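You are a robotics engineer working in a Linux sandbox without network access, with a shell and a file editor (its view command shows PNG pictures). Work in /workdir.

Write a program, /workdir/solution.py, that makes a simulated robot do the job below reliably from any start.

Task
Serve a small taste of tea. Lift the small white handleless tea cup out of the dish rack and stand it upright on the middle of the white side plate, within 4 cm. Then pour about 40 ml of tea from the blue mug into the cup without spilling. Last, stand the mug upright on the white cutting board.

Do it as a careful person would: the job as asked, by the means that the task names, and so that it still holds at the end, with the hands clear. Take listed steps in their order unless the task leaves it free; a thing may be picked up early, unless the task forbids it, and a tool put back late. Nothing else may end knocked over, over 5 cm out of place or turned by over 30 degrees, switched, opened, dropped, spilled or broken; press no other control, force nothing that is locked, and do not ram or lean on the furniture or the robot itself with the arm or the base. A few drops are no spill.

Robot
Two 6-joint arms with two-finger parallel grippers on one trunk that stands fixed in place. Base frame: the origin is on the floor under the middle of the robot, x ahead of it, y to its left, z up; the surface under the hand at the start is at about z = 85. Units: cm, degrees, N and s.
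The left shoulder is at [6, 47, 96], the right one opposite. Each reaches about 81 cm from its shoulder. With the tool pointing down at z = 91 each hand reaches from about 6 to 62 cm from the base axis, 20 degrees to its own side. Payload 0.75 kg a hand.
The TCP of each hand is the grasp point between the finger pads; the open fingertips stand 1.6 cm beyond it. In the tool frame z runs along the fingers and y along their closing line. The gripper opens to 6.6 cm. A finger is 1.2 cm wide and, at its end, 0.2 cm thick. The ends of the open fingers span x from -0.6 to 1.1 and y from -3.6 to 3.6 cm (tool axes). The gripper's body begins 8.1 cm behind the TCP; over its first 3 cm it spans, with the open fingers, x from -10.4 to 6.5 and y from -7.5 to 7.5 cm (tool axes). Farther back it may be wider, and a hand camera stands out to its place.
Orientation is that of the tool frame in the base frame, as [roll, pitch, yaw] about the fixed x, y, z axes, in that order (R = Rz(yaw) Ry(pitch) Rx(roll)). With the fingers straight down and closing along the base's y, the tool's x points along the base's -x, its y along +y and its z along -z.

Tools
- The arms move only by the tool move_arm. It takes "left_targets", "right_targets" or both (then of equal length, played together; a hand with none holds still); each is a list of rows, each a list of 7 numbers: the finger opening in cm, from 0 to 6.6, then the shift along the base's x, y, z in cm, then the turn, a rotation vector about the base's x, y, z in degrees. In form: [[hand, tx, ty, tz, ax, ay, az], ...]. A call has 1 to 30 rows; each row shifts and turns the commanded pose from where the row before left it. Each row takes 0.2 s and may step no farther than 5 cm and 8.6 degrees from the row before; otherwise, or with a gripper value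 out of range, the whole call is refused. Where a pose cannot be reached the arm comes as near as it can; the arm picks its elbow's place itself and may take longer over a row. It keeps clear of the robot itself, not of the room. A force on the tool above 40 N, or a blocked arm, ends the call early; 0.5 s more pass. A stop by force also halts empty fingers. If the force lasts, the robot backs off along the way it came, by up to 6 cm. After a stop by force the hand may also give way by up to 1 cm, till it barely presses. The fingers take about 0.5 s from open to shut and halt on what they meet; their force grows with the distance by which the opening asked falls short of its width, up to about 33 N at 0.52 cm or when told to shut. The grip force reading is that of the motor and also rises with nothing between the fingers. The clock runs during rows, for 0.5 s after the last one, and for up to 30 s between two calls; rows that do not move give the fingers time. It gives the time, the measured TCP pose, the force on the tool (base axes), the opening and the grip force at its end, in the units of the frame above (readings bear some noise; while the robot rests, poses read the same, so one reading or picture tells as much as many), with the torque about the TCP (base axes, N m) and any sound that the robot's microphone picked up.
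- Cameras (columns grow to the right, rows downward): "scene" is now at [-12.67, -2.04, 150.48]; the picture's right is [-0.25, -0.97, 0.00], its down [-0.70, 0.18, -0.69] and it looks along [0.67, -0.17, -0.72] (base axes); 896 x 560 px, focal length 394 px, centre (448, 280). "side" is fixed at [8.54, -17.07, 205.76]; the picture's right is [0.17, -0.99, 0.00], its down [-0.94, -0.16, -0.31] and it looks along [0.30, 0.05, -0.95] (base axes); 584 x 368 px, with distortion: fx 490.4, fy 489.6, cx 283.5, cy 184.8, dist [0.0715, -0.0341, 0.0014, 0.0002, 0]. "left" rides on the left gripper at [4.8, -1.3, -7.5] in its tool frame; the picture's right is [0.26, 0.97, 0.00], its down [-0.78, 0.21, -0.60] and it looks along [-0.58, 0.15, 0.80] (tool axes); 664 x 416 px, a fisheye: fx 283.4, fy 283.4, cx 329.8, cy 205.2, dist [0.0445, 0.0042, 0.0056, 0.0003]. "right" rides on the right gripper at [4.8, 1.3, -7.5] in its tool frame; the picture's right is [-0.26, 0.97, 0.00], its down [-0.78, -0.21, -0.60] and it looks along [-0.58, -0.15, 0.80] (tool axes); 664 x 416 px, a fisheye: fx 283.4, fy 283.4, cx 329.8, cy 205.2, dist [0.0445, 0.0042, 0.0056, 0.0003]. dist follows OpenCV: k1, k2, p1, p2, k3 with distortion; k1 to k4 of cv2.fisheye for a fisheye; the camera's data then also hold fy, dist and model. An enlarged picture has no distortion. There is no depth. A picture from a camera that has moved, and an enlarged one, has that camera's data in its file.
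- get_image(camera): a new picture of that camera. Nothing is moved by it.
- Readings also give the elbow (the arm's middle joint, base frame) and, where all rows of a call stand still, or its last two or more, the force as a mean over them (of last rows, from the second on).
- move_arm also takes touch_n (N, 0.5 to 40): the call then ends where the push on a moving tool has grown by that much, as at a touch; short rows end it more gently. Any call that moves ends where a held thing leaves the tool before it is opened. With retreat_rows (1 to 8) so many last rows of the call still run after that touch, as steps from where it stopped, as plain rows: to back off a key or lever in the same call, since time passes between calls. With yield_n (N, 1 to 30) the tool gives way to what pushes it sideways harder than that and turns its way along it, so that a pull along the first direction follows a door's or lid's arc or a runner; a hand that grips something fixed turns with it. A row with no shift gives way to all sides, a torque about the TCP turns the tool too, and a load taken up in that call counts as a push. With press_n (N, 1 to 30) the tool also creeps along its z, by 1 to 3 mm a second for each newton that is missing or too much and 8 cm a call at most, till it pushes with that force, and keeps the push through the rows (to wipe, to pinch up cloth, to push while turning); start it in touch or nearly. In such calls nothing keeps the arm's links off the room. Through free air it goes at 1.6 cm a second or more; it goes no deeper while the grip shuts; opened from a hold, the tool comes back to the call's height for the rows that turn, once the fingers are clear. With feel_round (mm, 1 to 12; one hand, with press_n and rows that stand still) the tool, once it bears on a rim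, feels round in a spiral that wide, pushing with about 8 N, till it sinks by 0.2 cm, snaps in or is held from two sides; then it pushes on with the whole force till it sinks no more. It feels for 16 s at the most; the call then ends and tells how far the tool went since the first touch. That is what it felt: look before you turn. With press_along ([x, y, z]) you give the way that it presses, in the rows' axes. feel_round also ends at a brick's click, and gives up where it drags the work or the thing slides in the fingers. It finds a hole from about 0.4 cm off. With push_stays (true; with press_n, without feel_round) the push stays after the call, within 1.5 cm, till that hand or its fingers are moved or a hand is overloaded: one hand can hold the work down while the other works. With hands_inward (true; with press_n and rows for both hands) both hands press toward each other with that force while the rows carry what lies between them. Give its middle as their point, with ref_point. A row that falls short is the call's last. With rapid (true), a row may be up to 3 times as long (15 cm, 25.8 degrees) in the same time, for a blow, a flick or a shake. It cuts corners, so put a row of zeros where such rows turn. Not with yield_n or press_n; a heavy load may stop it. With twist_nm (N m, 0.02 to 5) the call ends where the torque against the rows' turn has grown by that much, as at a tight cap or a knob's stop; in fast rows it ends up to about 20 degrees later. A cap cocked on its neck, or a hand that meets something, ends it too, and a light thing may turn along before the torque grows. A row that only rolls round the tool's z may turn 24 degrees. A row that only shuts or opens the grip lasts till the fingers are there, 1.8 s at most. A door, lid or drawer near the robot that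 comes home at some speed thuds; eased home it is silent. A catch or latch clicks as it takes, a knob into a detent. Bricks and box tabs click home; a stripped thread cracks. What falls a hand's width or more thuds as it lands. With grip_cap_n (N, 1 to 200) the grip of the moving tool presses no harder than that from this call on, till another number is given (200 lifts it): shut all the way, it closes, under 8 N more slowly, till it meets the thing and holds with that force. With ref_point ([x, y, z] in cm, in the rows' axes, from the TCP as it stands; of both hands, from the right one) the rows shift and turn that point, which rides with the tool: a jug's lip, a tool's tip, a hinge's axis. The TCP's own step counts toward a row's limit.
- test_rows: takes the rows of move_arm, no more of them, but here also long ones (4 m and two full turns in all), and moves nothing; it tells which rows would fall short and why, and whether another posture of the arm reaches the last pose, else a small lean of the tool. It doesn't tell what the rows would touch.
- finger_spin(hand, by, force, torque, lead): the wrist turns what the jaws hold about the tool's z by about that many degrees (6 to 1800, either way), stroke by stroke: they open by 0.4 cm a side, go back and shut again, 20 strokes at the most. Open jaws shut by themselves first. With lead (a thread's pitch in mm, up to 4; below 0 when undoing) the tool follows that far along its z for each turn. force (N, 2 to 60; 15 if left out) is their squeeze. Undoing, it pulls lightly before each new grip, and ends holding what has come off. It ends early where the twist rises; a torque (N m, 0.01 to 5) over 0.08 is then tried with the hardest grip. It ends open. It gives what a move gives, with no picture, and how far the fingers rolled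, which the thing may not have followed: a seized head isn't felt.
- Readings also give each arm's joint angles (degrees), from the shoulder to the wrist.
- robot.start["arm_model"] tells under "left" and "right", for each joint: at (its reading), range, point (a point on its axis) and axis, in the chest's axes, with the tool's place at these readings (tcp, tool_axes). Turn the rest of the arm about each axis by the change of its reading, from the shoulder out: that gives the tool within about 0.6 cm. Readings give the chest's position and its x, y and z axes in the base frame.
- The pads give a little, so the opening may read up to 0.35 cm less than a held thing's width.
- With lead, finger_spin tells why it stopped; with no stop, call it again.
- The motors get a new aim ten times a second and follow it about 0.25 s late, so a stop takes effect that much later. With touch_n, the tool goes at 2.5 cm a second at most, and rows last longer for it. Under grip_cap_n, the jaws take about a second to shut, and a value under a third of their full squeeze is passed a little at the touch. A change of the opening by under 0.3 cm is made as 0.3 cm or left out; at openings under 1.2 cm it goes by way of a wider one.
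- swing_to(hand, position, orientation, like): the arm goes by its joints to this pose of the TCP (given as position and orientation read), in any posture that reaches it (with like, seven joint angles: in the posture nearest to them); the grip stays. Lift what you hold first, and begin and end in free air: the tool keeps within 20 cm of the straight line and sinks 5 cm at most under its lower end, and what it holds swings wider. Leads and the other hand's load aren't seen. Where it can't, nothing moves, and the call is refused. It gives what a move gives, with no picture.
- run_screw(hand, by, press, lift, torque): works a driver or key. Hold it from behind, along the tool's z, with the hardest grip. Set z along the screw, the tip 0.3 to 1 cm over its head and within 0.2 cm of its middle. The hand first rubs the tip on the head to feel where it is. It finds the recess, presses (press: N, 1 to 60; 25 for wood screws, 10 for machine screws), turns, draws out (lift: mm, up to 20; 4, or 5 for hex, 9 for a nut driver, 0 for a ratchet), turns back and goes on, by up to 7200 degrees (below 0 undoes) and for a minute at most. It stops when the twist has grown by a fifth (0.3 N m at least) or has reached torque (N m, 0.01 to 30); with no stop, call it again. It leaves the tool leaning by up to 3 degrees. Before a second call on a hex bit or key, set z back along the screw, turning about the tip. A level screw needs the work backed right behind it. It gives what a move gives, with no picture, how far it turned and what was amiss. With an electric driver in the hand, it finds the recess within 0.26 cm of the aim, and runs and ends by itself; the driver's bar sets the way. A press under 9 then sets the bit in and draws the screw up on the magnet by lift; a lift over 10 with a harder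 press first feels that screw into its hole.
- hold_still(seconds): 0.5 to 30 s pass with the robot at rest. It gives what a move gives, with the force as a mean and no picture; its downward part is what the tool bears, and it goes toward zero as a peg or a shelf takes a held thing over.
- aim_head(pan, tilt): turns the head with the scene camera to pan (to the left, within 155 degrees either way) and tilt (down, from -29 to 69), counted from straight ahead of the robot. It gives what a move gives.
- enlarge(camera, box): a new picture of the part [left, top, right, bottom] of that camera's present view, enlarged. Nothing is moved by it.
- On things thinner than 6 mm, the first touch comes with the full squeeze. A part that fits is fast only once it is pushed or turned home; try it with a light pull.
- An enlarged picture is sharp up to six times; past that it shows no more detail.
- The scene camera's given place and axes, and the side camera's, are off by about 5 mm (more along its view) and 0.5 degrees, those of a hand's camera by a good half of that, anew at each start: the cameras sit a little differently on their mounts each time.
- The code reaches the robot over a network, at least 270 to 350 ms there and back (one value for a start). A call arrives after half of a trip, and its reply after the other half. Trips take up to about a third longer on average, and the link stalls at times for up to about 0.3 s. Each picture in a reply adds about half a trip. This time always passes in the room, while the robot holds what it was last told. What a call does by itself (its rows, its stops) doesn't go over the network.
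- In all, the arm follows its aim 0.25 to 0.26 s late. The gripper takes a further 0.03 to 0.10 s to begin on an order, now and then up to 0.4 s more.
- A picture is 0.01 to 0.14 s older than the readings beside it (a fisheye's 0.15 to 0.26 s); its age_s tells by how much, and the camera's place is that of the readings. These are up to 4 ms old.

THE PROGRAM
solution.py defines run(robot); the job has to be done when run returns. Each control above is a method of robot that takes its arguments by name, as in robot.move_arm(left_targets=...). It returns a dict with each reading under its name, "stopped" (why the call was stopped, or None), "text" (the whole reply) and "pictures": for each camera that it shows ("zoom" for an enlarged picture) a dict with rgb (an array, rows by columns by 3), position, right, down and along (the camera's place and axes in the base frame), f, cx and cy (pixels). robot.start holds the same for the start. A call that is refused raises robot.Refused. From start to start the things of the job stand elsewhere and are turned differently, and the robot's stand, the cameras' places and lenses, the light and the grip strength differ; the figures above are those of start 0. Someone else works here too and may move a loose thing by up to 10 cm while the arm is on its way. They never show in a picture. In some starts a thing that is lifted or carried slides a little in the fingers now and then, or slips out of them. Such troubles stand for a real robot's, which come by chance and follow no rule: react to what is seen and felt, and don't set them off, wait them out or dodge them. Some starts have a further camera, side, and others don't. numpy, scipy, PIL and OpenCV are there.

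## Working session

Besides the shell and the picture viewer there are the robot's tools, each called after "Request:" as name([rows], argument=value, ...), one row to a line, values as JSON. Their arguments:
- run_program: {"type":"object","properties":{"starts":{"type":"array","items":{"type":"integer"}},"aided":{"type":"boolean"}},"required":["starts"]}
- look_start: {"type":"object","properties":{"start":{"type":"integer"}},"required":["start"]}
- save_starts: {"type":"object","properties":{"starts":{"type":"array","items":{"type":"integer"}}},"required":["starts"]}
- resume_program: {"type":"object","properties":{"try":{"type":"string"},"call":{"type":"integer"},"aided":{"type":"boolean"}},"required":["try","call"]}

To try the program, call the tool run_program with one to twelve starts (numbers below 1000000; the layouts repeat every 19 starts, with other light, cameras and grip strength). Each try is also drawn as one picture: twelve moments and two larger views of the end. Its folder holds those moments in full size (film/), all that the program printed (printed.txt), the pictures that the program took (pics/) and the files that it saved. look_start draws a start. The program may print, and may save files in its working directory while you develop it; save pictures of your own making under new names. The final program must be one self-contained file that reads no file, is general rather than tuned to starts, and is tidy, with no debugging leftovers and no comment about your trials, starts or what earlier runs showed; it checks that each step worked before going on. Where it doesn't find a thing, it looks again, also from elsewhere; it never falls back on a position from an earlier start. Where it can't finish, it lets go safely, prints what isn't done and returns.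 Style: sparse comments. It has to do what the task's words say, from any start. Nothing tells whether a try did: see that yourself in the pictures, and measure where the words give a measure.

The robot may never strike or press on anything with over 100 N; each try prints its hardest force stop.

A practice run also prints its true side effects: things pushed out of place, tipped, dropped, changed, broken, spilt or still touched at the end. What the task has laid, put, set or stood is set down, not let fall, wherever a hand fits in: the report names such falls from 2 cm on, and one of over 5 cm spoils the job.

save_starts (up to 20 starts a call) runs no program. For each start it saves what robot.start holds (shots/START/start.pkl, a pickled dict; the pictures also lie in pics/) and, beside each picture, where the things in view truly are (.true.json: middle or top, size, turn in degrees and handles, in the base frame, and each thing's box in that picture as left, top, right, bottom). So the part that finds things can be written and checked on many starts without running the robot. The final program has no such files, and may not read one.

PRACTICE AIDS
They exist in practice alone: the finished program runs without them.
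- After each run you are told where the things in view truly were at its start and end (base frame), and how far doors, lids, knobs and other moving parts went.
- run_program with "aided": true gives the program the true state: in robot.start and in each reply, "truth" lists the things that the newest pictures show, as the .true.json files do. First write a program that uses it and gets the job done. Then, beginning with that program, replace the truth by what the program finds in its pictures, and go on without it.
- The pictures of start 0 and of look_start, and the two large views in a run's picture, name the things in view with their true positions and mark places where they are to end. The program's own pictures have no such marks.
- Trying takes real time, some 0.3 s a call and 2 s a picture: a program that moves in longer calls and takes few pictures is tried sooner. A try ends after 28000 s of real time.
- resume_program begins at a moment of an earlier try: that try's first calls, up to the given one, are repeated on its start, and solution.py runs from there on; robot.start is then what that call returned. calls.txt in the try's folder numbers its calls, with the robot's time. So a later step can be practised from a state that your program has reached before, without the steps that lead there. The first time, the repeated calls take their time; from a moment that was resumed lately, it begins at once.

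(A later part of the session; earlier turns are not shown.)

```bash
cd /workdir; cat src/e_job.py
```

```text
# ---------------------------------------------------------------- the job

CUP_GRIPS = [Grip(CUP, out, flip) for out in range(0, 360, 30) for flip in (-1, 1)]
MUG_GRIPS = [Grip(MUG, s * out, flip) for s in (-1, 1) for out in range(60, 180, 22) for flip in (-1, 1)]
POUR_GRIPS = [Grip(MUG, s * out, -1, depth=2.2) for s in (-1, 1) for out in (60, 75, 90, 105, 120)]
HEAD_VIEWS = (-6, 45), (-25, 50), (15, 50)
FINDERS = {'plate': find_plate, 'board': find_board, 'rack': find_rack}
DOWNWARD = rot_y(180)
ROUNDS = 18


class Job:
    def __init__(self, robot):
        self.robot = robot
        self.left, self.right = self.arms = Arm(robot, 'left'), Arm(robot, 'right')
        self.world = World()
        self.camera, self.view = None, None
        self.in_mug, self.in_cup = None, 0.0
        self.lag = 0.0  # degrees of tilt that a dose needs beyond the model's

    def planner(self, arm):
        return Planner(self.world, arm)

    # ---- looking

    def zoom(self, centre, radius):
        half = self.view['f'] * radius / norm(centre - self.view['position'])
        uv, size = project(self.view, centre), self.view['rgb'].shape[1::-1]
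        box = np.r_[np.clip(uv - half, 0, np.subtract(size, 16)), np.clip(uv + half, 16, size)]
        return self.robot.enlarge(camera=self.camera, box=[int(v) for v in box])['pictures']['zoom']

    def examine(self, kind, guess, span, tilt=1):
        """Look closely for a standing vessel near guess and note it; gives the picture and the rim as fitted."""
        guess = np.r_[guess[:2], self.world.rim_height(kind, guess)]
        pic = self.zoom(guess - UP * (kind is MUG) * 2, kind.radius + 3 + span / 2)
        rim, _, quality = fit_vessel(pic, kind, guess, UP, span, 0.3, tilt)
        eye = pic['position']
        at = eye + (rim - eye) * (guess[2] - eye[2]) / (rim[2] - eye[2])
        log('   examine', kind.name, guess, rim, round(quality, 2)) #D
        unmoved = kind.name in self.world and apart(at, self.world[kind.name].at) < 0.4
        if quality < (0.2 if unmoved else 0.35):
            return None
        self.world[kind.name] = Place(at)
        return pic, rim

    def search_cup(self):
        """Look where the cup was last, then in the rack, then over the whole counter."""
        if 'cup' in self.world and (found := self.examine(CUP, self.world['cup'].at, 2.5)):
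            return found
        areas = [(self.world['rack'].at + [8, 0, RACK_SHELF], (6, 17))]
        areas += [(np.array([38, y, COUNTER + 0.3]), (14, 17)) for y in (15, -15, -45)]
        for centre, span in areas:
            centre = centre + UP * CUP.height
            score, at, _ = search_outline(self.zoom(centre, 22), centre, span, [circles(CUP.edges)], 0.1, 0.12, 0.15)
            log('   cup search', round(score, 2), at) #D
            if score > 0.4 and (found := self.examine(CUP, at, 1.2)):
                return found
        return None

    def locate_cup(self):
        found = self.search_cup()
        if found and self.in_cup:
            tea, seen = read_tea(found[0], CUP, found[1])
            log('   cup holds', round(tea, 1), seen) #D
            self.in_cup = tea if seen else min(self.in_cup, tea)
        return bool(found)

    def locate_mug(self):
        score, place = find_mug(self.view)
        found = score > 0.4 and (self.examine(MUG, place.at, 1.5) or self.examine(MUG, place.at, 2.5, 12))
        if found:
            self.world['mug'].yaw = find_handle(*found)
            tea, seen = read_tea(found[0], MUG, found[1])
            self.in_mug = tea if seen else self.in_mug
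            log('   mug', self.world['mug'], 'tea', round(tea, 1), seen) #D
        return bool(found)

    def locate(self, name):
        if name not in FINDERS:
            return self.world.knows(FINDERS) and (self.locate_mug() if name == 'mug' else self.locate_cup())
        score, place = FINDERS[name](self.view)
        log('  ', name, round(score, 2), place) #D
        if score > 0.5:
            self.world[name] = place
        return score > 0.5

    def seek(self, names, camera='scene'):
        """Update these things from a new picture; gives those that don't show."""
        self.camera, self.view = camera, self.robot.get_image(camera=camera)['pictures'][camera]
        if camera == 'scene':
            self.world['eye'] = Place(np.array(self.view['position'], float))
        return [name for name in names if not self.locate(name)]

    def survey(self):
        """Find everything with the head's camera; seek what it misses from other angles, then from the hands."""
        for arm in self.arms:
            self.park(arm)
        missing = THINGS
        for pan, tilt in HEAD_VIEWS:
            if missing:
                self.robot.aim_head(pan=pan, tilt=tilt)
                missing = self.seek(missing)
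        for arm in self.arms:
            if missing:
                arm.go([(arm.shoulder + [18, -30 * arm.hand, 22], DOWNWARD)], 3.5, 4)
                missing = self.seek(missing, arm.side)
                self.park(arm)
        if missing:
            raise Setback('not found: ' + ', '.join(missing))

    def sight(self, arm, kind, tolerance):
        """Find the vessel with the hand's camera and correct the arm's frame by it."""
        place = self.world[kind.name]
        rim, normal, quality = fit_vessel(arm.picture(), kind, place.at + arm.offset, UP, tolerance + 0.4, 2, 5)
        log('   sight', kind.name, rim - place.at, normal * 57.3, round(quality, 2)) #D
        if quality < 0.5 or angle_between(normal, UP) > 18:
            raise Setback(f'the {kind.name} is not where it was')
        rim = arm.position + align(normal, UP) @ (rim - arm.position)
        before, arm.offset = arm.offset, rim - place.at
        log('   offset', arm.offset) #D
        if apart(before, arm.offset) > tolerance:
            arm.offset = (before + arm.offset) / 2
            raise Setback(f'the {kind.name} has shifted')
        return shifted_by(place, arm.offset)

    def check_held(self, arm):
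        """See that the vessel is still in the fingers; where its rim shows, note any slide and give the fit."""
        grip = arm.holds
        if not 0.1 < arm.gap < 1.8:
            arm.holds = None
            raise Setback(f'the {grip.kind.name} is not in the hand')
        if grip.lean:  # the camera has no view of the rim
            return None
        pic, rim, normal = arm.picture(), arm.position + arm.axes @ grip.rim, arm.axes @ grip.axes[2]
        fits = [fit_vessel(pic, grip.kind, rim - normal * slide, normal, 1.2, 1, 6) for slide in (0, 1.4, 2.8)]
        seen, seen_normal, quality = max(fits, key=lambda fit: fit[2] - 0.04 * norm(fit[0] - rim))
        log('   held', (seen - rim) @ arm.axes, seen_normal @ arm.axes * 57.3, [round(f[2], 2) for f in fits], arm.gap, 'depth', round(grip.depth + (seen - rim) @ normal, 2)) #D
        if quality < 0.22:
            return None
        arm.holds = replace(grip, depth=grip.depth + (seen - rim) @ normal)
        return pic, seen, seen_normal

    # ---- moving

    def park(self, arm):
        home = arm.shoulder + [19, 1.5 * arm.hand, 16]
        if norm(arm.position - home) < 5:
            return
        if not self.world.knows():
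            arm.go([(home, DOWNWARD)], 3.5, 4)
            return
        if arm.position[0] > self.world['rack'].at[0]:
            clear = np.r_[arm.position[:2], COUNTER + RACK_RAIL + 6]
            arm.go([(clear, arm.axes), (clear - [10, 0, 0], arm.axes)], 1, 2, limit=Arm.REACH)
        here, back = arm.position, unit((home - arm.position) * [1, 1, 0])
        ways = [[(here + UP * max(0, COUNTER + z - here[2]) + back * d, arm.axes), (home, DOWNWARD)]
                for z, d in ((18, 3), (22, 6), (18, 0), (14, 6))]
        arm.run(self.planner(arm).roomiest(ways, 3.5), 4)

    def reach(self, arm, pose, lead):
        """Bring the open hand to the pose by way of a point lead away from it."""
        position, axes = pose
        back = unit((arm.shoulder - position) * [1, 1, 0])
        ways = [[(position + lead + back * d + UP * h, axes), pose] for d, h in ((0, 0), (6, 2), (14, 4))]
        arm.opening = 6.6
        arm.run(self.planner(arm).roomiest(ways, 3), 0.8)

    def clasp(self, arm, grip, place, lead):
        """Close on the vessel's wall; gives the vessel's place as the hand then has it."""
        position, axes = grip.upright(place)
        arm.opening = grip.opening
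        arm.go([(position + lead, axes)], 1.2, 0.25, limit=Arm.REACH - 0.8)
        miss = arm.run(arm.route([(position, axes)], 0.7, limit=Arm.REACH), 0.3, corrections=1)
        if miss[2] < -1.5:
            arm.go([(position + lead, axes)], 1, 1, limit=Arm.REACH)
            raise Setback(f'the fingers did not get down over the wall of the {grip.kind.name}')
        arm.holds = grip
        arm.set_fingers(0)
        log('   gap', arm.gap, arm.position - position) #D
        return shifted_by(place, arm.position - position)

    def take(self, arm, grip):
        place = shifted_by(self.world[grip.kind.name], arm.offset)
        self.reach(arm, grip.upright(place, 6), UP * 4)
        place = self.clasp(arm, grip, self.sight(arm, grip.kind, 2.6), UP * 4.4)
        arm.go([grip.upright(place, LIFT)], 0.6, 0.5, grip.rim)
        if not (self.check_held(arm) or grip.lean) or arm.holds.depth < grip.depth - 1.2:
            self.stand(arm, place)
            raise Setback(f'the {grip.kind.name} has slid in the fingers')

    def take_from_rack(self, arm):
        """Reach in at a slant between the tiers, pinch the cup's side and draw it out over the rail."""
        slant, inward = 42, heading(0)

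        def slanted(place):
            for lean in range(42, 59):
                grip = Grip(CUP, slant + 90, 1, lean, np.interp(lean, (42, 58), (1.3, 0.7)))
                if arm.stretch(*grip.upright(place)) < Arm.REACH:
                    return grip
            raise Setback('the cup is too deep in the rack')

        def swing():
            """The narrower the fingers close, the farther the cup swings toward their line and the lower it hangs."""
            return max(0, 29 - 37 * arm.gap)
        place = shifted_by(self.world['cup'], arm.offset)
        look = place.at + UP * 4.5 - heading(slant) * 4, slanted(place).axes
        self.reach(arm, look, UP * 2 - inward * 10)
        place = self.sight(arm, CUP, 3.6)
        grip = slanted(place)
        place = self.clasp(arm, grip, place, UP * 3.8 - heading(slant) * 1.2)
        # The cup's foot swings forward in this grip, so back off from its neighbours while lifting.
        place, lift = shifted_by(place, -heading(slant) * 0.9), RACK_RAIL - RACK_SHELF + 1
        arm.go([grip.upright(place, 2), grip.upright(place, lift)], 0.8, 0.2, grip.foot, Arm.REACH - 0.6)
        truth(self, 'lifted') #D
        self.check_held(arm)
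        out = self.world['cup'].at[0] - self.world['rack'].at[0] + CUP.radius + 2
        lift += swing() / 25
        arm.go([grip.upright(shifted_by(place, -inward * d), lift + h) for d, h in ((1.2, 0.4), (out, 0.9))],
               0.8, 1, grip.foot, Arm.REACH - 0.6)
        truth(self, 'drawn') #D
        self.check_held(arm)
        arm.holds = replace(grip, lean=grip.lean - swing(), depth=grip.depth - swing() / 20)

    def goals(self, arm, kind, final):
        """Where this arm may stand the vessel, as (cost, place): its final place, or one for the other arm."""
        if not final:
            return self.planner(self.left).handovers(MUG, (-105, -90, -75, 75, 90, 105), arm)
        other = self.planner(self.right if arm is self.left else self.left)
        support = self.world['plate' if kind is CUP else 'board'].at
        at = np.r_[support[:2], self.world.rim_height(kind, support)]
        if kind is CUP:  # the pouring hand needs room in front of the rack
            at[0] -= np.clip(at[0] + 12.5 - self.world['rack'].at[0], 0, 1.3)
        short, yaws = unit((arm.shoulder - at) * [1, 1, 0]), range(0, 360, 10 if kind is CUP else 30)
        options = [(2 * d, Place(at + short * d, yaw)) for d in (0, 1) for yaw in yaws]
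        if kind is CUP:
            return options + [(cost, replace(place, yaw=yaw)) for cost, place in other.handovers(CUP, (0,), arm)[:60]
                              for yaw in range(0, 360, 15)]
        return options + other.handovers(MUG, (-150, -110, -70, 70, 110, 150, 180), arm)

    def put(self, arm, final=True):
        """Carry the vessel to its goal, see that nothing has moved meanwhile, and set it down."""
        kind = arm.holds.kind
        for _ in range(4):
            cost, goal, qs = self.planner(arm).carry(arm.holds, self.goals(arm, kind, final), arm.joints)
            log('carry', arm.holds, round(cost, 1), goal) #D
            arm.run(qs, 1)
            before = {name: self.world[name].at for name in ('plate', 'board')}
            self.seek(before)
            if all(apart(at, self.world[name].at) < 1.5 for name, at in before.items()):
                break
        self.check_held(arm)
        truth(self, 'over') #D
        self.stand(arm, shifted_by(goal, arm.offset))

    def stand(self, arm, place):
        """Lower the vessel by touch onto this place in the arm's frame, and leave it."""
        arm.lower(arm.holds.upright(place))
        grip, arm.holds = arm.holds, None
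        self.world[grip.kind.name] = shifted_by(place, -arm.offset)
        arm.set_fingers(grip.opening)
        back = unit(arm.axes[:, 2] * [1, 1, 0]) * -1.5 if grip.lean else 0
        arm.go([(arm.position + UP * 6 + back, arm.axes)], 1, 1.5)

    def transfer(self, kind, grips, final=True):
        """Move a free-standing vessel with the arm that does it best; a slanted hand reaches farther."""
        for choice in (grips, [replace(grip, lean=25) for grip in grips]):
            plans = []
            for arm in self.arms:
                planner, goals = self.planner(arm), self.goals(arm, kind, final)
                plans.append((*planner.pinch(kind, choice, lambda grip, q: planner.carry(grip, goals, q)), arm))
            _, grip, arm = min(plans, key=lambda plan: plan[0])
            log('transfer', [(round(float(p[0]), 1), p[1]) for p in plans]) #D
            if grip:
                self.take(arm, grip)
                return self.put(arm, final)
        raise Setback(f'no way to move the {kind.name}')

    # ---- pouring

    def measure_lip(self, arm):
        """The mug's lip relative to the cup's rim, and its tilt, from the head's camera and the hand's."""
        if not self.examine(CUP, self.world['cup'].at, 2):
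            raise Setback('the cup is not where it was')
        held = self.check_held(arm)
        if not held or arm.holds.depth < 0.7:
            raise Setback('the mug has slid in the fingers')
        cup, (hand_pic, rim, normal) = self.world['cup'].at, held
        # Estimates of the mug's rim minus the cup's, each with its weights
        estimates = [(rim - arm.offset - cup, np.eye(3))]
        below, _, quality = fit_rim(hand_pic, whiteness(hand_pic), cup + arm.offset, UP, CUP.edges[1:], 2, 1.5, 4)
        log('   by arm', estimates[0][0], 'by hand cam', rim - below, round(quality, 2)) #D
        if quality > 0.25:
            estimates.append((rim - below - UP * 0.8, np.diag([4.0, 4.0, 1.0])))

        def fused():
            return np.linalg.solve(sum(w for _, w in estimates), sum(w @ d for d, w in estimates))
        pic = self.zoom(cup + UP * 4, 9)
        fits = [fit_vessel(pic, MUG, cup + fused(), rot_z(turn) @ normal, 2, 0.7, 5) for turn in (0, -4, 4)]
        seen, seen_normal, quality = max(fits, key=lambda fit: fit[2])
        log('   by head', seen - cup, 'tilt', round(angle_between(seen_normal, UP), 1), 'hand', round(angle_between(normal, UP), 1), [round(f[2], 2) for f in fits]) #D
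        if quality > 0.35:
            view = unit(seen - pic['position'])
            estimates.append((seen - cup, 25 * np.eye(3) - 24 * np.outer(view, view)))
            normal = seen_normal
        downhill = unit(normal * normal[2] - UP)
        return fused() + downhill * (MUG.radius - 0.1), angle_between(normal, UP)

    def line_up(self, arm, cup, azimuth):
        """Bring the lip over the cup; gives the cup's place in the arm's frame and the mug's tilt as seen."""
        for _ in range(5):
            arm.go([arm.holds.pouring(cup, azimuth, READY_TILT)], 0.8, 0.3, arm.holds.rim)
            lip, tilt = self.measure_lip(arm)
            cup = arm.position + arm.axes @ arm.holds.lip - lip
            miss = UP * lip_height(READY_TILT) - lip
            log('lip miss', miss, 'tilt', round(tilt, 1)) #D
            if norm(miss[:2]) < 0.5 and -0.7 < miss[2] < 0.4:
                return cup, tilt
        raise Setback('the lip would not line up with the cup')

    def dose(self, arm, cup, azimuth, tilt):
        """Pour once, at first well short of the serving, and learn from what arrives."""
        before = self.in_cup
        wanted = np.clip(0.9 * (SERVING - before), 6, 0.62 * SERVING)
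        peak = dose_peak(self.in_mug, wanted) + self.lag
        self.in_cup += wanted
        tilts = READY_TILT, *dose_tilts(READY_TILT, peak - tilt + READY_TILT)
        arm.trace([arm.holds.pouring(cup, azimuth, t) for t in tilts])
        arm.send([np.zeros(6)] * 12)
        if not self.locate_cup():
            raise Setback('the cup is out of sight')
        poured = max(self.in_cup - before, 0.5)
        log('DOSE tea', round(self.in_mug, 1), 'wanted', round(wanted, 1), 'peak', round(peak, 1), 'tilt', round(tilt, 1), 'poured', round(poured, 1), 'total', round(self.in_cup, 1), 'lag', round(peak - dose_peak(self.in_mug, poured), 1)) #D
        self.lag = peak - dose_peak(self.in_mug, poured) - 0.3
        self.in_mug -= poured

    def pour(self, arm, grip):
        self.take(arm, grip)
        planner = self.planner(arm)
        _, azimuth, qs = planner.approach(arm.holds, arm.joints)
        arm.run(qs, 0.6)
        before = self.world['cup'].at
        if 'cup' in self.seek(('plate', 'cup')) or apart(before, self.world['cup'].at) > 2 or self.cup_miss() > 3.5:
            raise Setback('the cup is not where it was')
        self.check_held(arm)
        cup = self.world['cup'].at + arm.offset + UP * 0.8
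        try:
            for _ in range(5):
                cup, tilt = self.line_up(arm, cup, azimuth)
                self.dose(arm, cup, azimuth, tilt)
                if self.served():
                    break
        finally:
            if grip := arm.holds:
                ways = [[planner.standoff(grip, azimuth), behind] for behind in planner.behind(grip, azimuth)]
                arm.run(planner.roomiest(ways, 1.2, grip), 1)
        self.check_held(arm)
        self.put(arm, self.served())

    # ---- order of work

    def cup_miss(self):
        return apart(self.world['cup'].at, self.world['plate'].at)

    def served(self):
        return self.in_cup > SERVING - 4

    def remaining(self):
        known = self.world.knows()
        steps = (('the cup on the middle of the plate', known and self.cup_miss() < (3.3 if self.in_cup else 2.7)),
                 ('the tea in the cup', self.served()),
                 ('the mug on the board', known and self.world.on_board(self.world['mug'].at, MUG.radius + 1.5)))
        return [step for step, done in steps if not done]

    def advance(self):
        step = self.remaining()[0]
        log('STEP', step) #D
        if 'plate' in step and self.world.in_rack(self.world['cup'].at):
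            self.take_from_rack(self.right)
            self.put(self.right)
        elif 'plate' in step:
            self.transfer(CUP, CUP_GRIPS)
        elif 'tea' in step:
            planner = self.planner(self.left)
            cost, grip = planner.pinch(MUG, POUR_GRIPS, planner.approach)
            log('pour plan', round(cost, 1), grip) #D
            if grip and self.in_mug:
                self.pour(self.left, grip)
            else:
                self.transfer(MUG, MUG_GRIPS, final=False)
        else:
            self.transfer(MUG, MUG_GRIPS)

    def let_go(self, arm):
        """Stand what the arm holds in a safe place or, failing that, right where it is."""
        try:
            self.check_held(arm)
            self.put(arm, arm.holds.kind is CUP or self.served())
        except Setback as setback:
            print('Setback:', setback)
            log('SETBACK in let_go', setback) #D
        if grip := arm.holds:
            rim, turn = arm.position + arm.axes @ grip.rim, arm.axes @ grip.axes.T
            below = Place(np.r_[rim[:2], COUNTER + grip.kind.height], bearing(align(turn[:, 2], UP) @ turn[:, 0]))
            arm.go([grip.upright(below, rim[2] - below.at[2])], 1, 1, grip.rim, Arm.REACH)
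            self.stand(arm, below)


def run(robot):
    job, sure = Job(robot), False
    for rounds_left in range(ROUNDS, -1, -1):
        try:
            for arm in job.arms:
                if arm.holds:
                    job.let_go(arm)
            job.survey()
            sure = not (rounds_left and job.remaining())
            if sure:
                break
            job.advance()
        except (Setback, robot.Refused) as setback:
            print('Setback:', setback)
            log('SETBACK', setback) #D
    if job.remaining():
        print('Not done:', ', '.join(job.remaining()))
    elif sure:
        print(f'Done: about {job.in_cup:.0f} ml in the cup.')
    else:
        print('Not done: the last check of the cup and the mug')
```

```bash
cd /workdir; cat src/c_arm.py
```

```text
# ---------------------------------------------------------------- arms

class Arm:
    # Shoulder to wrist; near full stretch the joints' friction reads as a large force.
    REACH, COMFORT = 58.0, 56.8

    def __init__(self, robot, side):
        self.robot, self.side, self.reading = robot, side, robot.start
        model = robot.start['arm_model'][side]
        points, turn = np.array(model['point']), np.sign(model['axis'][0][2])
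        self.signs = np.array([turn, 1, 1, turn, 1, turn])
        self.limits = np.delete(model['range'], 2, 0)
        self.shoulder = points[1] + robot.start['chest position']
        self.lengths = [norm(b - a) for a, b in
                        ((points[1], points[3]), (points[3], points[5]), (points[5], np.array(model['tcp'])))]
        upper = points[3] - points[1]
        self.bend = np.degrees(np.arctan2(upper @ heading(turn * model['at'][0]), upper[2])) - model['at'][1]
        self.hand = 1 if side == 'left' else -1
        self.opening, self.holds = 6.6, None
        self.offset = np.zeros(3)  # this arm's frame minus the head camera's
        self.leaning = np.zeros(6)  # which way each joint last moved against its friction

    @property
    def joints(self):
        return np.delete(self.reading[self.side + '_joint angles'], 2) * self.signs

    @property
    def position(self):
        return np.array(self.reading[self.side + '_position'], float)

    @property
    def axes(self):
        return Rotation.from_euler('xyz', self.reading[self.side + '_orientation'], degrees=True).as_matrix()

    @property
    def gap(self):
        return self.reading[self.side + '_opening']

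    def forward(self, q):
        base = rot_z(q[0])
        fore = base @ rot_y(q[1] + q[2])
        axes = fore @ rot_z(q[3]) @ rot_y(q[4]) @ rot_z(q[5])
        links = np.c_[(base @ rot_y(q[1] + self.bend))[:, 2], fore[:, 2], axes[:, 2]]
        return self.shoulder + links @ self.lengths, axes

    def stretch(self, position, axes):
        return norm(position - self.lengths[2] * axes[:, 2] - self.shoulder)

    def inverse(self, position, axes, near=np.array([0, 0, 0, 0, 45.0, 0])):
        a, b, c = self.lengths
        wrist = position - c * axes[:, 2] - self.shoulder
        cosine = (wrist @ wrist - a * a - b * b) / (2 * a * b)
        if cosine > 1:
            return None
        elbow = np.arccos(cosine)
        lean = np.arctan2(norm(wrist[:2]), wrist[2]) - np.arctan2(b * np.sin(elbow), a + b * cosine)
        q1, q2, q3 = bearing(wrist), np.degrees(lean) - self.bend, np.degrees(elbow) + self.bend
        m = (rot_z(q1) @ rot_y(q2 + q3)).T @ axes
        q4, q5, q6 = bearing(m[:, 2]), np.degrees(np.arccos(np.clip(m[2, 2], -1, 1))), bearing([-m[2, 0], m[2, 1]])
        ways = near + wrap(np.array([[q1, q2, q3, q4, q5, q6], [q1, q2, q3, q4 + 180, -q5, q6 + 180]]) - near)
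        q = ways[np.abs(ways - near).sum(1).argmin()]
        return q if np.all((q > self.limits[:, 0] + 3) & (q < self.limits[:, 1] - 3)) else None

    def ease(self, position, axes, pivot, limit):
        """Tip the hand about a point of it toward the shoulder, as far as needed to stay in reach."""
        centre = position + axes @ pivot
        wrist, home = position - self.lengths[2] * axes[:, 2] - centre, self.shoulder - centre
        cosine = (wrist @ wrist + home @ home - limit ** 2) / (2 * norm(wrist) * norm(home))
        excess = angle_between(wrist, home) - np.degrees(np.arccos(np.clip(cosine, -1, 1)))
        if excess <= 0:
            return position, axes
        tip = rotation(unit(np.cross(wrist, home)) * min(excess, 25))
        return centre + tip @ (position - centre), tip @ axes

    def leg(self, q, start, end, pivot, pace, limit, long_way):
        change = end[1] @ start[1].T
        twist = bearing([change[0, 0] + change[1, 1], change[1, 0] - change[0, 1]])
        swing = rotvec(change @ rot_z(-twist))
        twist -= long_way * np.copysign(360, twist)
        a, b = (position + axes @ pivot for position, axes in (start, end))
        count = int(max(norm(b - a) / pace, np.hypot(twist, norm(swing)) / (2 + 1.6 * pace))) + 1
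        qs, spare = [q], max(0, self.stretch(*self.forward(q)) - limit)
        for t in np.arange(1, count + 1) / count:
            axes = rotation(swing * t) @ rot_z(twist * t) @ start[1]
            q = self.inverse(*self.ease(a + (b - a) * t - axes @ pivot, axes, pivot, limit + spare * (1 - t)), q)
            if q is None or np.abs(q - qs[-1]).max() > 30:
                return None
            qs.append(q)
        return qs[1:]

    def route(self, poses, pace, pivot=np.zeros(3), q=None, limit=COMFORT):
        """Joint angles along straight lines through the poses, pace cm apart; None if the arm can't follow."""
        qs = [self.joints if q is None else q]
        for start, end in zip([self.forward(qs[0]), *poses], poses):
            leg = (self.leg(qs[-1], start, end, pivot, pace, limit, False)
                   or self.leg(qs[-1], start, end, pivot, pace, limit, True))
            if not leg:
                return None
            qs += leg
        return qs[1:]

    def send(self, rows):
        rows = [[self.opening, *map(float, row)] for row in rows]
        for i in range(0, len(rows), 30):
            self.reading = self.robot.move_arm(**{self.side + '_targets': rows[i:i + 30]})
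            if why := self.reading['stopped']:
                self.leaning[:] = 0
                log('STOP', why, self.position, round(self.stretch(self.position, self.axes), 1)) #D
                raise (Overload if 'force' in why else Setback)(f'the {self.side} arm {why}')

    def trace(self, poses):
        """Shift the command by the steps between these poses."""
        rows = []
        for (p0, r0), (p1, r1) in zip(poses, poses[1:]):
            row = np.r_[p1 - p0, rotvec(r1 @ r0.T)]
            count = int(max(norm(row[:3]) / 4.9, norm(row[3:]) / 8.5)) + 1
            rows += [row / count] * count
        self.send(rows + [np.zeros(6)])

    def command(self, q):
        """The pose to ask for so that the joints, with their sag and friction, rest at q."""
        out = abs(self.lengths[:2] @ np.sin(np.radians([q[1] + self.bend, q[1] + q[2]]))) / 60
        friction = np.array([0.15, 0.25 + 1.05 * out, 0.4, 0.15, 0.2, 0.15])
        return self.forward(q + friction * self.leaning - out * np.array([0, 1.2, 1.2, 0, 0, 0]))

    def drive(self, qs, slowness):
        last, anchor = self.joints, self.joints
        poses = [self.command(last)]
        for goal in qs:
            elbow_step = np.interp(self.stretch(*self.forward(goal)), (50, 58), (8, 2))
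            for q in np.linspace(last, goal, slowness * (int(abs(goal[2] - last[2]) / elbow_step) + 1) + 1)[1:]:
                moved = np.abs(q - anchor) > 0.13
                self.leaning[moved], anchor[moved] = np.sign(q - anchor)[moved], q[moved]
                poses.append(self.command(q))
            last = goal
        self.trace(poses)

    def follow(self, qs):
        for slowness in (1, 2, 3, 3):
            try:
                return self.drive(qs, slowness)
            except Overload:
                if self.stretch(self.position, self.axes) < 55:
                    raise
                qs = qs[np.abs(qs - self.joints).max(1).argmin():]
        raise Setback(f'the {self.side} arm is blocked')

    def run(self, qs, tolerance, corrections=3):
        """Follow a route and correct the end; gives by how much it is still missed."""
        if qs is None:
            raise Setback(f'a pose is out of reach for the {self.side} arm')
        self.follow(qs)
        goal, strain = self.forward(qs[-1])[0], np.zeros(3)
        for _ in range(corrections):
            before = goal - self.position
            if norm(before) < tolerance:
                break
            self.follow(qs[-1:])
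            after = goal - self.position
            strain = (strain + after) * (norm(after - before) < 0.3 * norm(before))
        if norm(strain) > 1:
            self.send([np.r_[-strain / 3, 0, 0, 0]] * 3)
        log(self.side, 'at', self.position, 'miss', goal - self.position, 'corr', _, 'q', self.joints.round().astype(int), 'gap', self.gap, 't', self.reading['time']) #D
        return goal - self.position

    def go(self, poses, pace, tolerance, pivot=np.zeros(3), limit=COMFORT):
        return self.run(self.route(poses, pace, pivot, limit=limit), tolerance)

    def set_fingers(self, opening):
        self.opening = opening
        self.send([np.zeros(6)] * 3)
        self.leaning[:] = 0

    def lower(self, pose):
        """Sink toward the pose until the hand lags its command, then take that push off."""
        (x, y, z), axes = pose
        step, lag = 0.38, 0.0
        while lag < 0.9:
            height = self.position[2]
            if height < z - 3:
                raise Setback(f'the {self.holds.kind.name} met nothing to stand on')
            self.follow(self.route([(np.array([x, y, height - step]), axes)], 1, limit=self.REACH) or [self.joints])
            sunk = height - self.position[2]
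            lag = max(0.0, lag + step - 0.1 - sunk * 1.3)
            log('   sunk', round(sunk, 2), self.position) #D
        log('   touched', self.position - pose[0]) #D
        self.send([[0, 0, 0.4, 0, 0, 0]] * 2)

    def picture(self):
        return self.robot.get_image(camera=self.side)['pictures'][self.side]


@dataclass(frozen=True)
class Grip:
    """A pinch on a vessel's wall, at the angle out from its handle and at depth below its rim."""
    kind: Kind
    out: float
    flip: int = 1
    lean: float = 0.0
    depth: float = 1.7

    @property
    def axes(self):
        y = heading(self.out) * self.flip
        return np.c_[np.cross(UP, y), y, -UP] @ rot_y(-self.lean)

    @property
    def point(self):
        slant = min(self.lean / 42, 1)  # slanted pads lie on a chord of the wall
        radius = (self.kind.radius + self.kind.inner - 0.1) / 2 - 0.75 * slant ** 2
        return heading(self.out) * radius + heading(self.out - 90 * self.flip) * 0.4 * slant - UP * self.depth

    @property
    def rim(self):
        """The middle of the rim in the tool frame."""
        return -self.point @ self.axes

    @property
    def foot(self):
        return self.rim - self.axes[2] * self.kind.height

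    @property
    def lip(self):
        return self.rim - heading(self.out) @ self.axes * (self.kind.radius - 0.1)

    @property
    def opening(self):
        return 2.9 if self.lean or self.kind is MUG else 2.6

    def pose(self, rim, turn):
        return rim + turn @ self.point, turn @ self.axes

    def upright(self, place, raised=0.0):
        return self.pose(place.at + UP * raised, rot_z(place.yaw))

    def tilted(self, lip, azimuth, tilt):
        """Tipped toward azimuth with the pinch on top and the lowest point of the rim at lip."""
        turn = rot_z(azimuth) @ rot_y(tilt)
        return self.pose(lip - turn[:, 0] * (self.kind.radius - 0.1), turn @ rot_z(180 - self.out))

    def pouring(self, cup, azimuth, tilt):
        return self.tilted(cup + UP * lip_height(tilt), azimuth, tilt)
```

```bash
cd /workdir; cat src/a_geom.py src/d_plan.py; cat build.py
```

```text
"""Serve a taste of tea: cup from the rack onto the plate, 40 ml from the mug, mug onto the board."""
from dataclasses import dataclass, replace

import cv2
import numpy as np
from scipy.optimize import brentq, least_squares
from scipy.spatial.transform import Rotation

norm = np.linalg.norm
UP = np.array([0.0, 0.0, 1.0])

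COUNTER, COUNTER_FRONT = 85.0, 24.5
SERVING = 40.0
LIFT = 4.7
THINGS = 'plate', 'board', 'rack', 'mug', 'cup'
PLATE_RADIUS, PLATE_WELL, PLATE_RIM = 10.0, 0.6, 2.0
BOARD_HALF, BOARD_THICK = np.array([15.0, 9.5]), 1.1
RACK_HALF, RACK_DEPTH, RACK_SHELF, RACK_RAIL, RACK_TIER = 21.3, 22.0, 4.7, 11.3, 35.0


class Setback(Exception):
    """A step did not work; look again and retry."""


class Overload(Setback):
    """A move was stopped by force."""


@dataclass(frozen=True)
class Kind:
    name: str
    radius: float
    inner: float
    height: float
    depth: float
    edges: tuple


# edges: circles of the rim as (radius, +1 if it is darker outside, else -1)
CUP = Kind('cup', 3.1, 2.8, 7.0, 6.6, ((3.1, 1), (2.8, -1)))
MUG = Kind('mug', 3.9, 3.5, 9.5, 9.1, ((3.82, 1),))
HANDLE = np.array([[4.6, 0, -2.0], [6.0, 0, -2.0], [7.0, 0, -3.2], [7.2, 0, -4.6], [6.7, 0, -6.1],
                   [5.7, 0, -7.1], [4.5, 0, -7.4]])


@dataclass
class Place:
    """Where a thing is; for a vessel, the middle of its rim and the way its handle points."""
    at: np.ndarray
    yaw: float = 0.0


# ---------------------------------------------------------------- geometry

def unit(v):
    return np.asarray(v, float) / norm(v)


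def wrap(angle):
    return (angle + 180) % 360 - 180


def heading(angle):
    a = np.radians(angle)
    return np.stack([np.cos(a), np.sin(a), 0 * a], -1)


def bearing(v):
    return np.degrees(np.arctan2(v[1], v[0]))


def apart(a, b):
    return norm((np.asarray(a) - b)[..., :2], axis=-1)


def rot_y(angle):
    c, s = np.cos(np.radians(angle)), np.sin(np.radians(angle))
    return np.array([[c, 0, s], [0, 1, 0], [-s, 0, c]])


def rot_z(angle):
    c, s = np.cos(np.radians(angle)), np.sin(np.radians(angle))
    return np.array([[c, -s, 0], [s, c, 0], [0, 0, 1]])


def rotation(vector):
    return cv2.Rodrigues(np.radians(np.asarray(vector, float)))[0]


def rotvec(matrix):
    return Rotation.from_matrix(matrix).as_rotvec(degrees=True)


def angle_between(a, b):
    return np.degrees(np.arctan2(norm(np.cross(a, b)), a @ b))


def align(a, b):
    """The least rotation that takes direction a to direction b."""
    axis = np.cross(a, b)
    return rotation(axis / (norm(axis) + 1e-12) * angle_between(a, b))


def across(n):
    a = unit(np.cross(n, [0.13, 0.99, 0.05] if abs(n[1]) < 0.9 else UP))
    return a, np.cross(n, a)


def ring(centre, normal, radius, count):
    a, b = across(normal)
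    t = np.arange(count)[:, None] * 2 * np.pi / count
    return centre + radius * (np.cos(t) * a + np.sin(t) * b)


def grid(xs, ys, z):
    return np.stack(np.meshgrid(xs, ys, [z], indexing='ij'), -1)[:, :, 0]


# ---------------------------------------------------------------- planning

def hand_balls(arm, opening):
    """The gripper as balls (x, y, z, radius) in the tool frame."""
    fingers = [[0.2, s * (opening / 2 + out), z, r] for s in (-1, 1)
               for out, z, r in ((0.1, 1, 0.6), (0.4, -1, 0.8), (0.9, -3.5, 1.3), (1.4, -6, 1.8))]
    rail = [[x, y, -9.8, 1.7] for x in (-1.5, 1.5) for y in (-6, -3, 0, 3, 6)]
    camera = [[4.8, -1.3 * arm.hand, -9, 2.2]]
    bracket = [[-5, 0, -11.5, 2], [-7.5, 0, -11.5, 2], [-10, 0, -11.5, 2.5]]
    return np.array(fingers + rail + camera + bracket + [[0, 0, -14, 4], [0, 0, -19, 4.5]])


def vessel_balls(kind):
    """A vessel as balls about the middle of its rim."""
    points = np.vstack([ring(-UP * drop, UP, kind.radius - 0.6, 10) for drop in (0.6, kind.height / 2, kind.height - 0.6)])
    points = np.vstack([points, HANDLE]) if kind is MUG else points
    return np.c_[points, np.full(len(points), 0.6)]


def placed(balls, position, axes):
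    return np.c_[position + balls[:, :3] @ axes.T, balls[:, 3]]


def beyond(excess):
    """Distance from a solid, given how far a point exceeds each of its bounds."""
    return norm(np.maximum(excess, 0), axis=0) + np.minimum(np.max(excess, 0), 0)


class World(dict):
    """The places of the plate, board, rack, cup and mug in the head camera's frame."""

    def knows(self, names=THINGS):
        return all(name in self for name in names)

    def clearance(self, balls, skip=()):
        p = balls[:, :3]
        z = p[:, 2] - COUNTER
        board = np.abs((p - self['board'].at) @ rot_z(self['board'].yaw))[:, :2] - BOARD_HALF
        x, y = (p - self['rack'].at).T[:2]
        deep, wide = np.abs(x - RACK_DEPTH / 2) - RACK_DEPTH / 2, np.abs(y) - RACK_HALF
        handle = self['mug'].at + HANDLE @ rot_z(self['mug'].yaw).T
        solids = [('counter', z),
                  ('plate', beyond([apart(p, self['plate'].at) - PLATE_RADIUS, z - PLATE_RIM])),
                  ('board', beyond([*board.T, z - BOARD_THICK])),
                  ('rack', beyond([deep, wide, z - RACK_RAIL])),
                  ('rack', beyond([deep, wide, RACK_TIER - z])),
                  ('rack', beyond([deep, np.abs(wide + 1.3) - 1.3])),
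                  ('mug', norm(p[:, None] - handle, axis=2).min(1) - 0.8)]
        solids += [(k.name, beyond([apart(p, self[k.name].at) - k.radius, p[:, 2] - self[k.name].at[2]]))
                   for k in (CUP, MUG)]
        return min((distance - balls[:, 3]).min() for name, distance in solids if name not in skip)

    def in_rack(self, at):
        x, y = (at - self['rack'].at)[:2]
        return 0 < x < RACK_DEPTH and abs(y) < RACK_HALF

    def on_board(self, at, margin):
        return bool(np.all(np.abs((at - self['board'].at) @ rot_z(self['board'].yaw))[:2] < BOARD_HALF - margin))

    def rim_height(self, kind, at):
        if self.in_rack(at):
            return COUNTER + RACK_SHELF + kind.height
        if apart(at, self['plate'].at) < PLATE_RADIUS:
            return COUNTER + PLATE_WELL + kind.height
        return COUNTER + BOARD_THICK * self.on_board(at, 0) + kind.height


def shifted_by(place, offset):
    return replace(place, at=place.at + offset)


class Planner:
    """Chooses grips, places and routes for one arm. Plans are tuples that begin with their cost."""
    DETOUR = 20

    def __init__(self, world, arm):
        self.world, self.arm = world, arm

    def strain(self, pose, grip):
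        """The cost of gripping in this pose; infinite where it can't be done."""
        stretch = self.arm.stretch(*pose)
        q = self.arm.inverse(*pose) if stretch < Arm.REACH else None
        if q is None:
            return np.inf
        hand = placed(hand_balls(self.arm, grip.opening), pose[0] - self.arm.offset, pose[1])
        room = self.world.clearance(hand, (grip.kind.name, 'counter', 'plate'))
        excess = np.maximum([(stretch - 54) / 2, (abs(q[5]) - 100) / 35, abs(q[3]) / 80, (4 - room) / 1.5], 0)
        return excess @ excess if room > 1 else np.inf

    def room(self, qs, opening, grip=None, skip=()):
        """The least clearance of the hand and of what it holds along a route, once under way."""
        if not qs:
            return -np.inf
        balls = hand_balls(self.arm, opening)
        if grip:
            balls, skip = np.vstack([balls, placed(vessel_balls(grip.kind), grip.rim, grip.axes.T)]), (grip.kind.name,)
        poses = map(self.arm.forward, qs[1:] or qs)
        return self.world.clearance(np.vstack([placed(balls, p - self.arm.offset, r) for p, r in poses]), skip)

    def roomiest(self, options, pace, grip=None):
        """Of several lists of poses, the first route with ample room, else the one with the most."""
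        routes = [self.arm.route(poses, pace, grip.rim if grip else np.zeros(3)) for poses in options]
        return max(routes, key=lambda qs: min(self.room(qs, self.arm.opening, grip), 3))

    def handovers(self, kind, turns, giver):
        """Free places on the counter from which this arm can take the vessel, as (cost, place)."""
        options = []
        xs = COUNTER_FRONT + kind.radius + 1 - giver.offset[0] + np.r_[0, 1, 2:18:2]
        for at in grid(xs, np.arange(-13, 20.0), COUNTER + kind.height).reshape(-1, 3):
            out = bearing(self.arm.shoulder - at)
            for turn in turns:
                place, grip = Place(at, out - turn), Grip(kind, turn, -1)
                pose = grip.upright(shifted_by(place, self.arm.offset))
                if self.arm.stretch(*pose) > Arm.REACH - 0.7:
                    continue
                room = self.world.clearance(placed(vessel_balls(kind), at, rot_z(place.yaw)), (kind.name, 'counter'))
                if room > 1.2:
                    cost = self.strain(pose, grip) + max(0, 3.5 - room) ** 2 / 2 + abs(at[0] - xs[1]) / 5 + abs(at[1]) / 6
                    options.append((self.DETOUR + cost, place))
        return sorted(options, key=lambda option: option[0])[:240]

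    def carry(self, grip, goals, q):
        """(cost, goal, route) from the joint angles q to above the best of the goals."""
        start, ends = self.arm.forward(q), []
        rim = start[0] + start[1] @ grip.rim
        for cost, goal in goals:
            pose = grip.upright(shifted_by(goal, self.arm.offset))
            cost += self.strain(pose, grip)
            if cost < np.inf:
                ends.append((cost + abs(self.arm.inverse(*pose)[5] - q[5]) / 120, goal))
        floor = COUNTER + self.arm.offset[2] + grip.kind.height
        for cost, goal in sorted(ends, key=lambda end: end[0])[:12]:
            there = shifted_by(goal, self.arm.offset)
            for height in (LIFT, 6.5, 12):
                rise = max(0, floor + height - rim[2])
                poses = [(start[0] + UP * rise, start[1]), grip.upright(there, height)]
                qs = self.arm.route(poses, 1.6, grip.rim, q)
                down = qs and self.arm.route([grip.upright(there)], 1, grip.rim, qs[-1], Arm.REACH)
                if down and self.room(qs, 1, grip) > 1.2:
                    return cost + height / 4, goal, qs
        return np.inf, None, None

    def approach(self, grip, q):
        """(cost, azimuth, route) from the joint angles q to a tilted pose short of the cup."""
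        cup = self.world['cup'].at + self.arm.offset
        side_on = bearing(self.world['eye'].at - cup) % 360 - 85
        best = np.inf, None, None
        for aside in (0, -8, 8, -16, 16):
            azimuth = side_on + aside
            tilting = [grip.pouring(cup + UP, azimuth, tilt) for tilt in (READY_TILT, 75, 90)]
            for index, behind in enumerate(self.behind(grip, azimuth)):
                cost = abs(aside) / 8 + index / 4
                qs = cost < best[0] and self.arm.route([behind, self.standoff(grip, azimuth)], 1.6, grip.rim, q)
                tipping = qs and self.arm.route(tilting, 0.6, grip.rim, qs[-1])
                if tipping and np.abs(np.diff(tipping, axis=0)).max() < 12:  # clear of the wrist's dead point
                    room = min(self.room(qs, 1, grip), self.room(tipping, 1, skip=('cup', 'mug')) + 0.8)
                    cost += max(0, 3 - room) * 2
                    if room > 1.2 and cost < best[0]:
                        best = cost, azimuth, qs
        return best

    def behind(self, grip, azimuth):
        """Poses beside the cup in which the mug can turn between carrying and pouring."""
        cup = self.world['cup'].at + self.arm.offset
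        return [grip.tilted(cup - heading(azimuth + turn) * 8 + UP * height, azimuth, 22)
                for turn in (-25, -50, 0, -75) for height in (6, 8)]

    def standoff(self, grip, azimuth):
        lip = self.world['cup'].at + self.arm.offset - heading(azimuth - 50) * 2.5 + UP * 6
        return grip.tilted(lip, azimuth, 52)

    def pinch(self, kind, grips, onward):
        """(cost, grip) for taking a free-standing vessel so that the plan onward(grip, q) is cheapest."""
        place, best = shifted_by(self.world[kind.name], self.arm.offset), (np.inf, None)
        costs = [self.strain(grip.upright(place), grip) for grip in grips]
        for cost, grip in sorted(zip(costs, grips), key=lambda pair: pair[0]):
            if cost < best[0]:
                lift = self.arm.route([grip.upright(place, LIFT)], 4, grip.rim, self.arm.inverse(*grip.upright(place)))
                cost += onward(grip, lift[-1])[0] if lift else np.inf
                best = min(best, (cost, grip), key=lambda plan: plan[0])
        return best

import sys,glob
src=''.join(open(f).read() for f in sorted(glob.glob('/workdir/src/[a-e]_*.py')))
if len(sys.argv)>1 and sys.argv[1]=='final':
    src=''.join(l for l in src.splitlines(True) if not l.rstrip().endswith('#D'))
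else:
    src+='''
np.set_printoptions(precision=2,suppress=True,linewidth=200)
def log(*a):
    with open('log.txt','a') as f: print(*a,file=f)
Kind.__repr__=lambda s:s.name
Grip.__repr__=lambda s:f'{s.kind.name}({s.out},{s.flip},{s.lean:.0f},{s.depth:.1f})'
Place.__repr__=lambda s:f'{s.at}@{s.yaw:.0f}'
def truth(job,tag):
    if job.robot.start.get('truth'):
        T=job.robot.get_image(camera='scene')['truth']
        log('   TRUE',tag,[(t['name'][-4:],t['centre'],t['yaw'],t['tilt'],t['foot_top_z'][0]) for t in T if t['name'] in('small tea cup','mug')])
'''
    if len(sys.argv)>1: src+=open(sys.argv[1]).read()
open('/workdir/solution.py','w').write(src)
```

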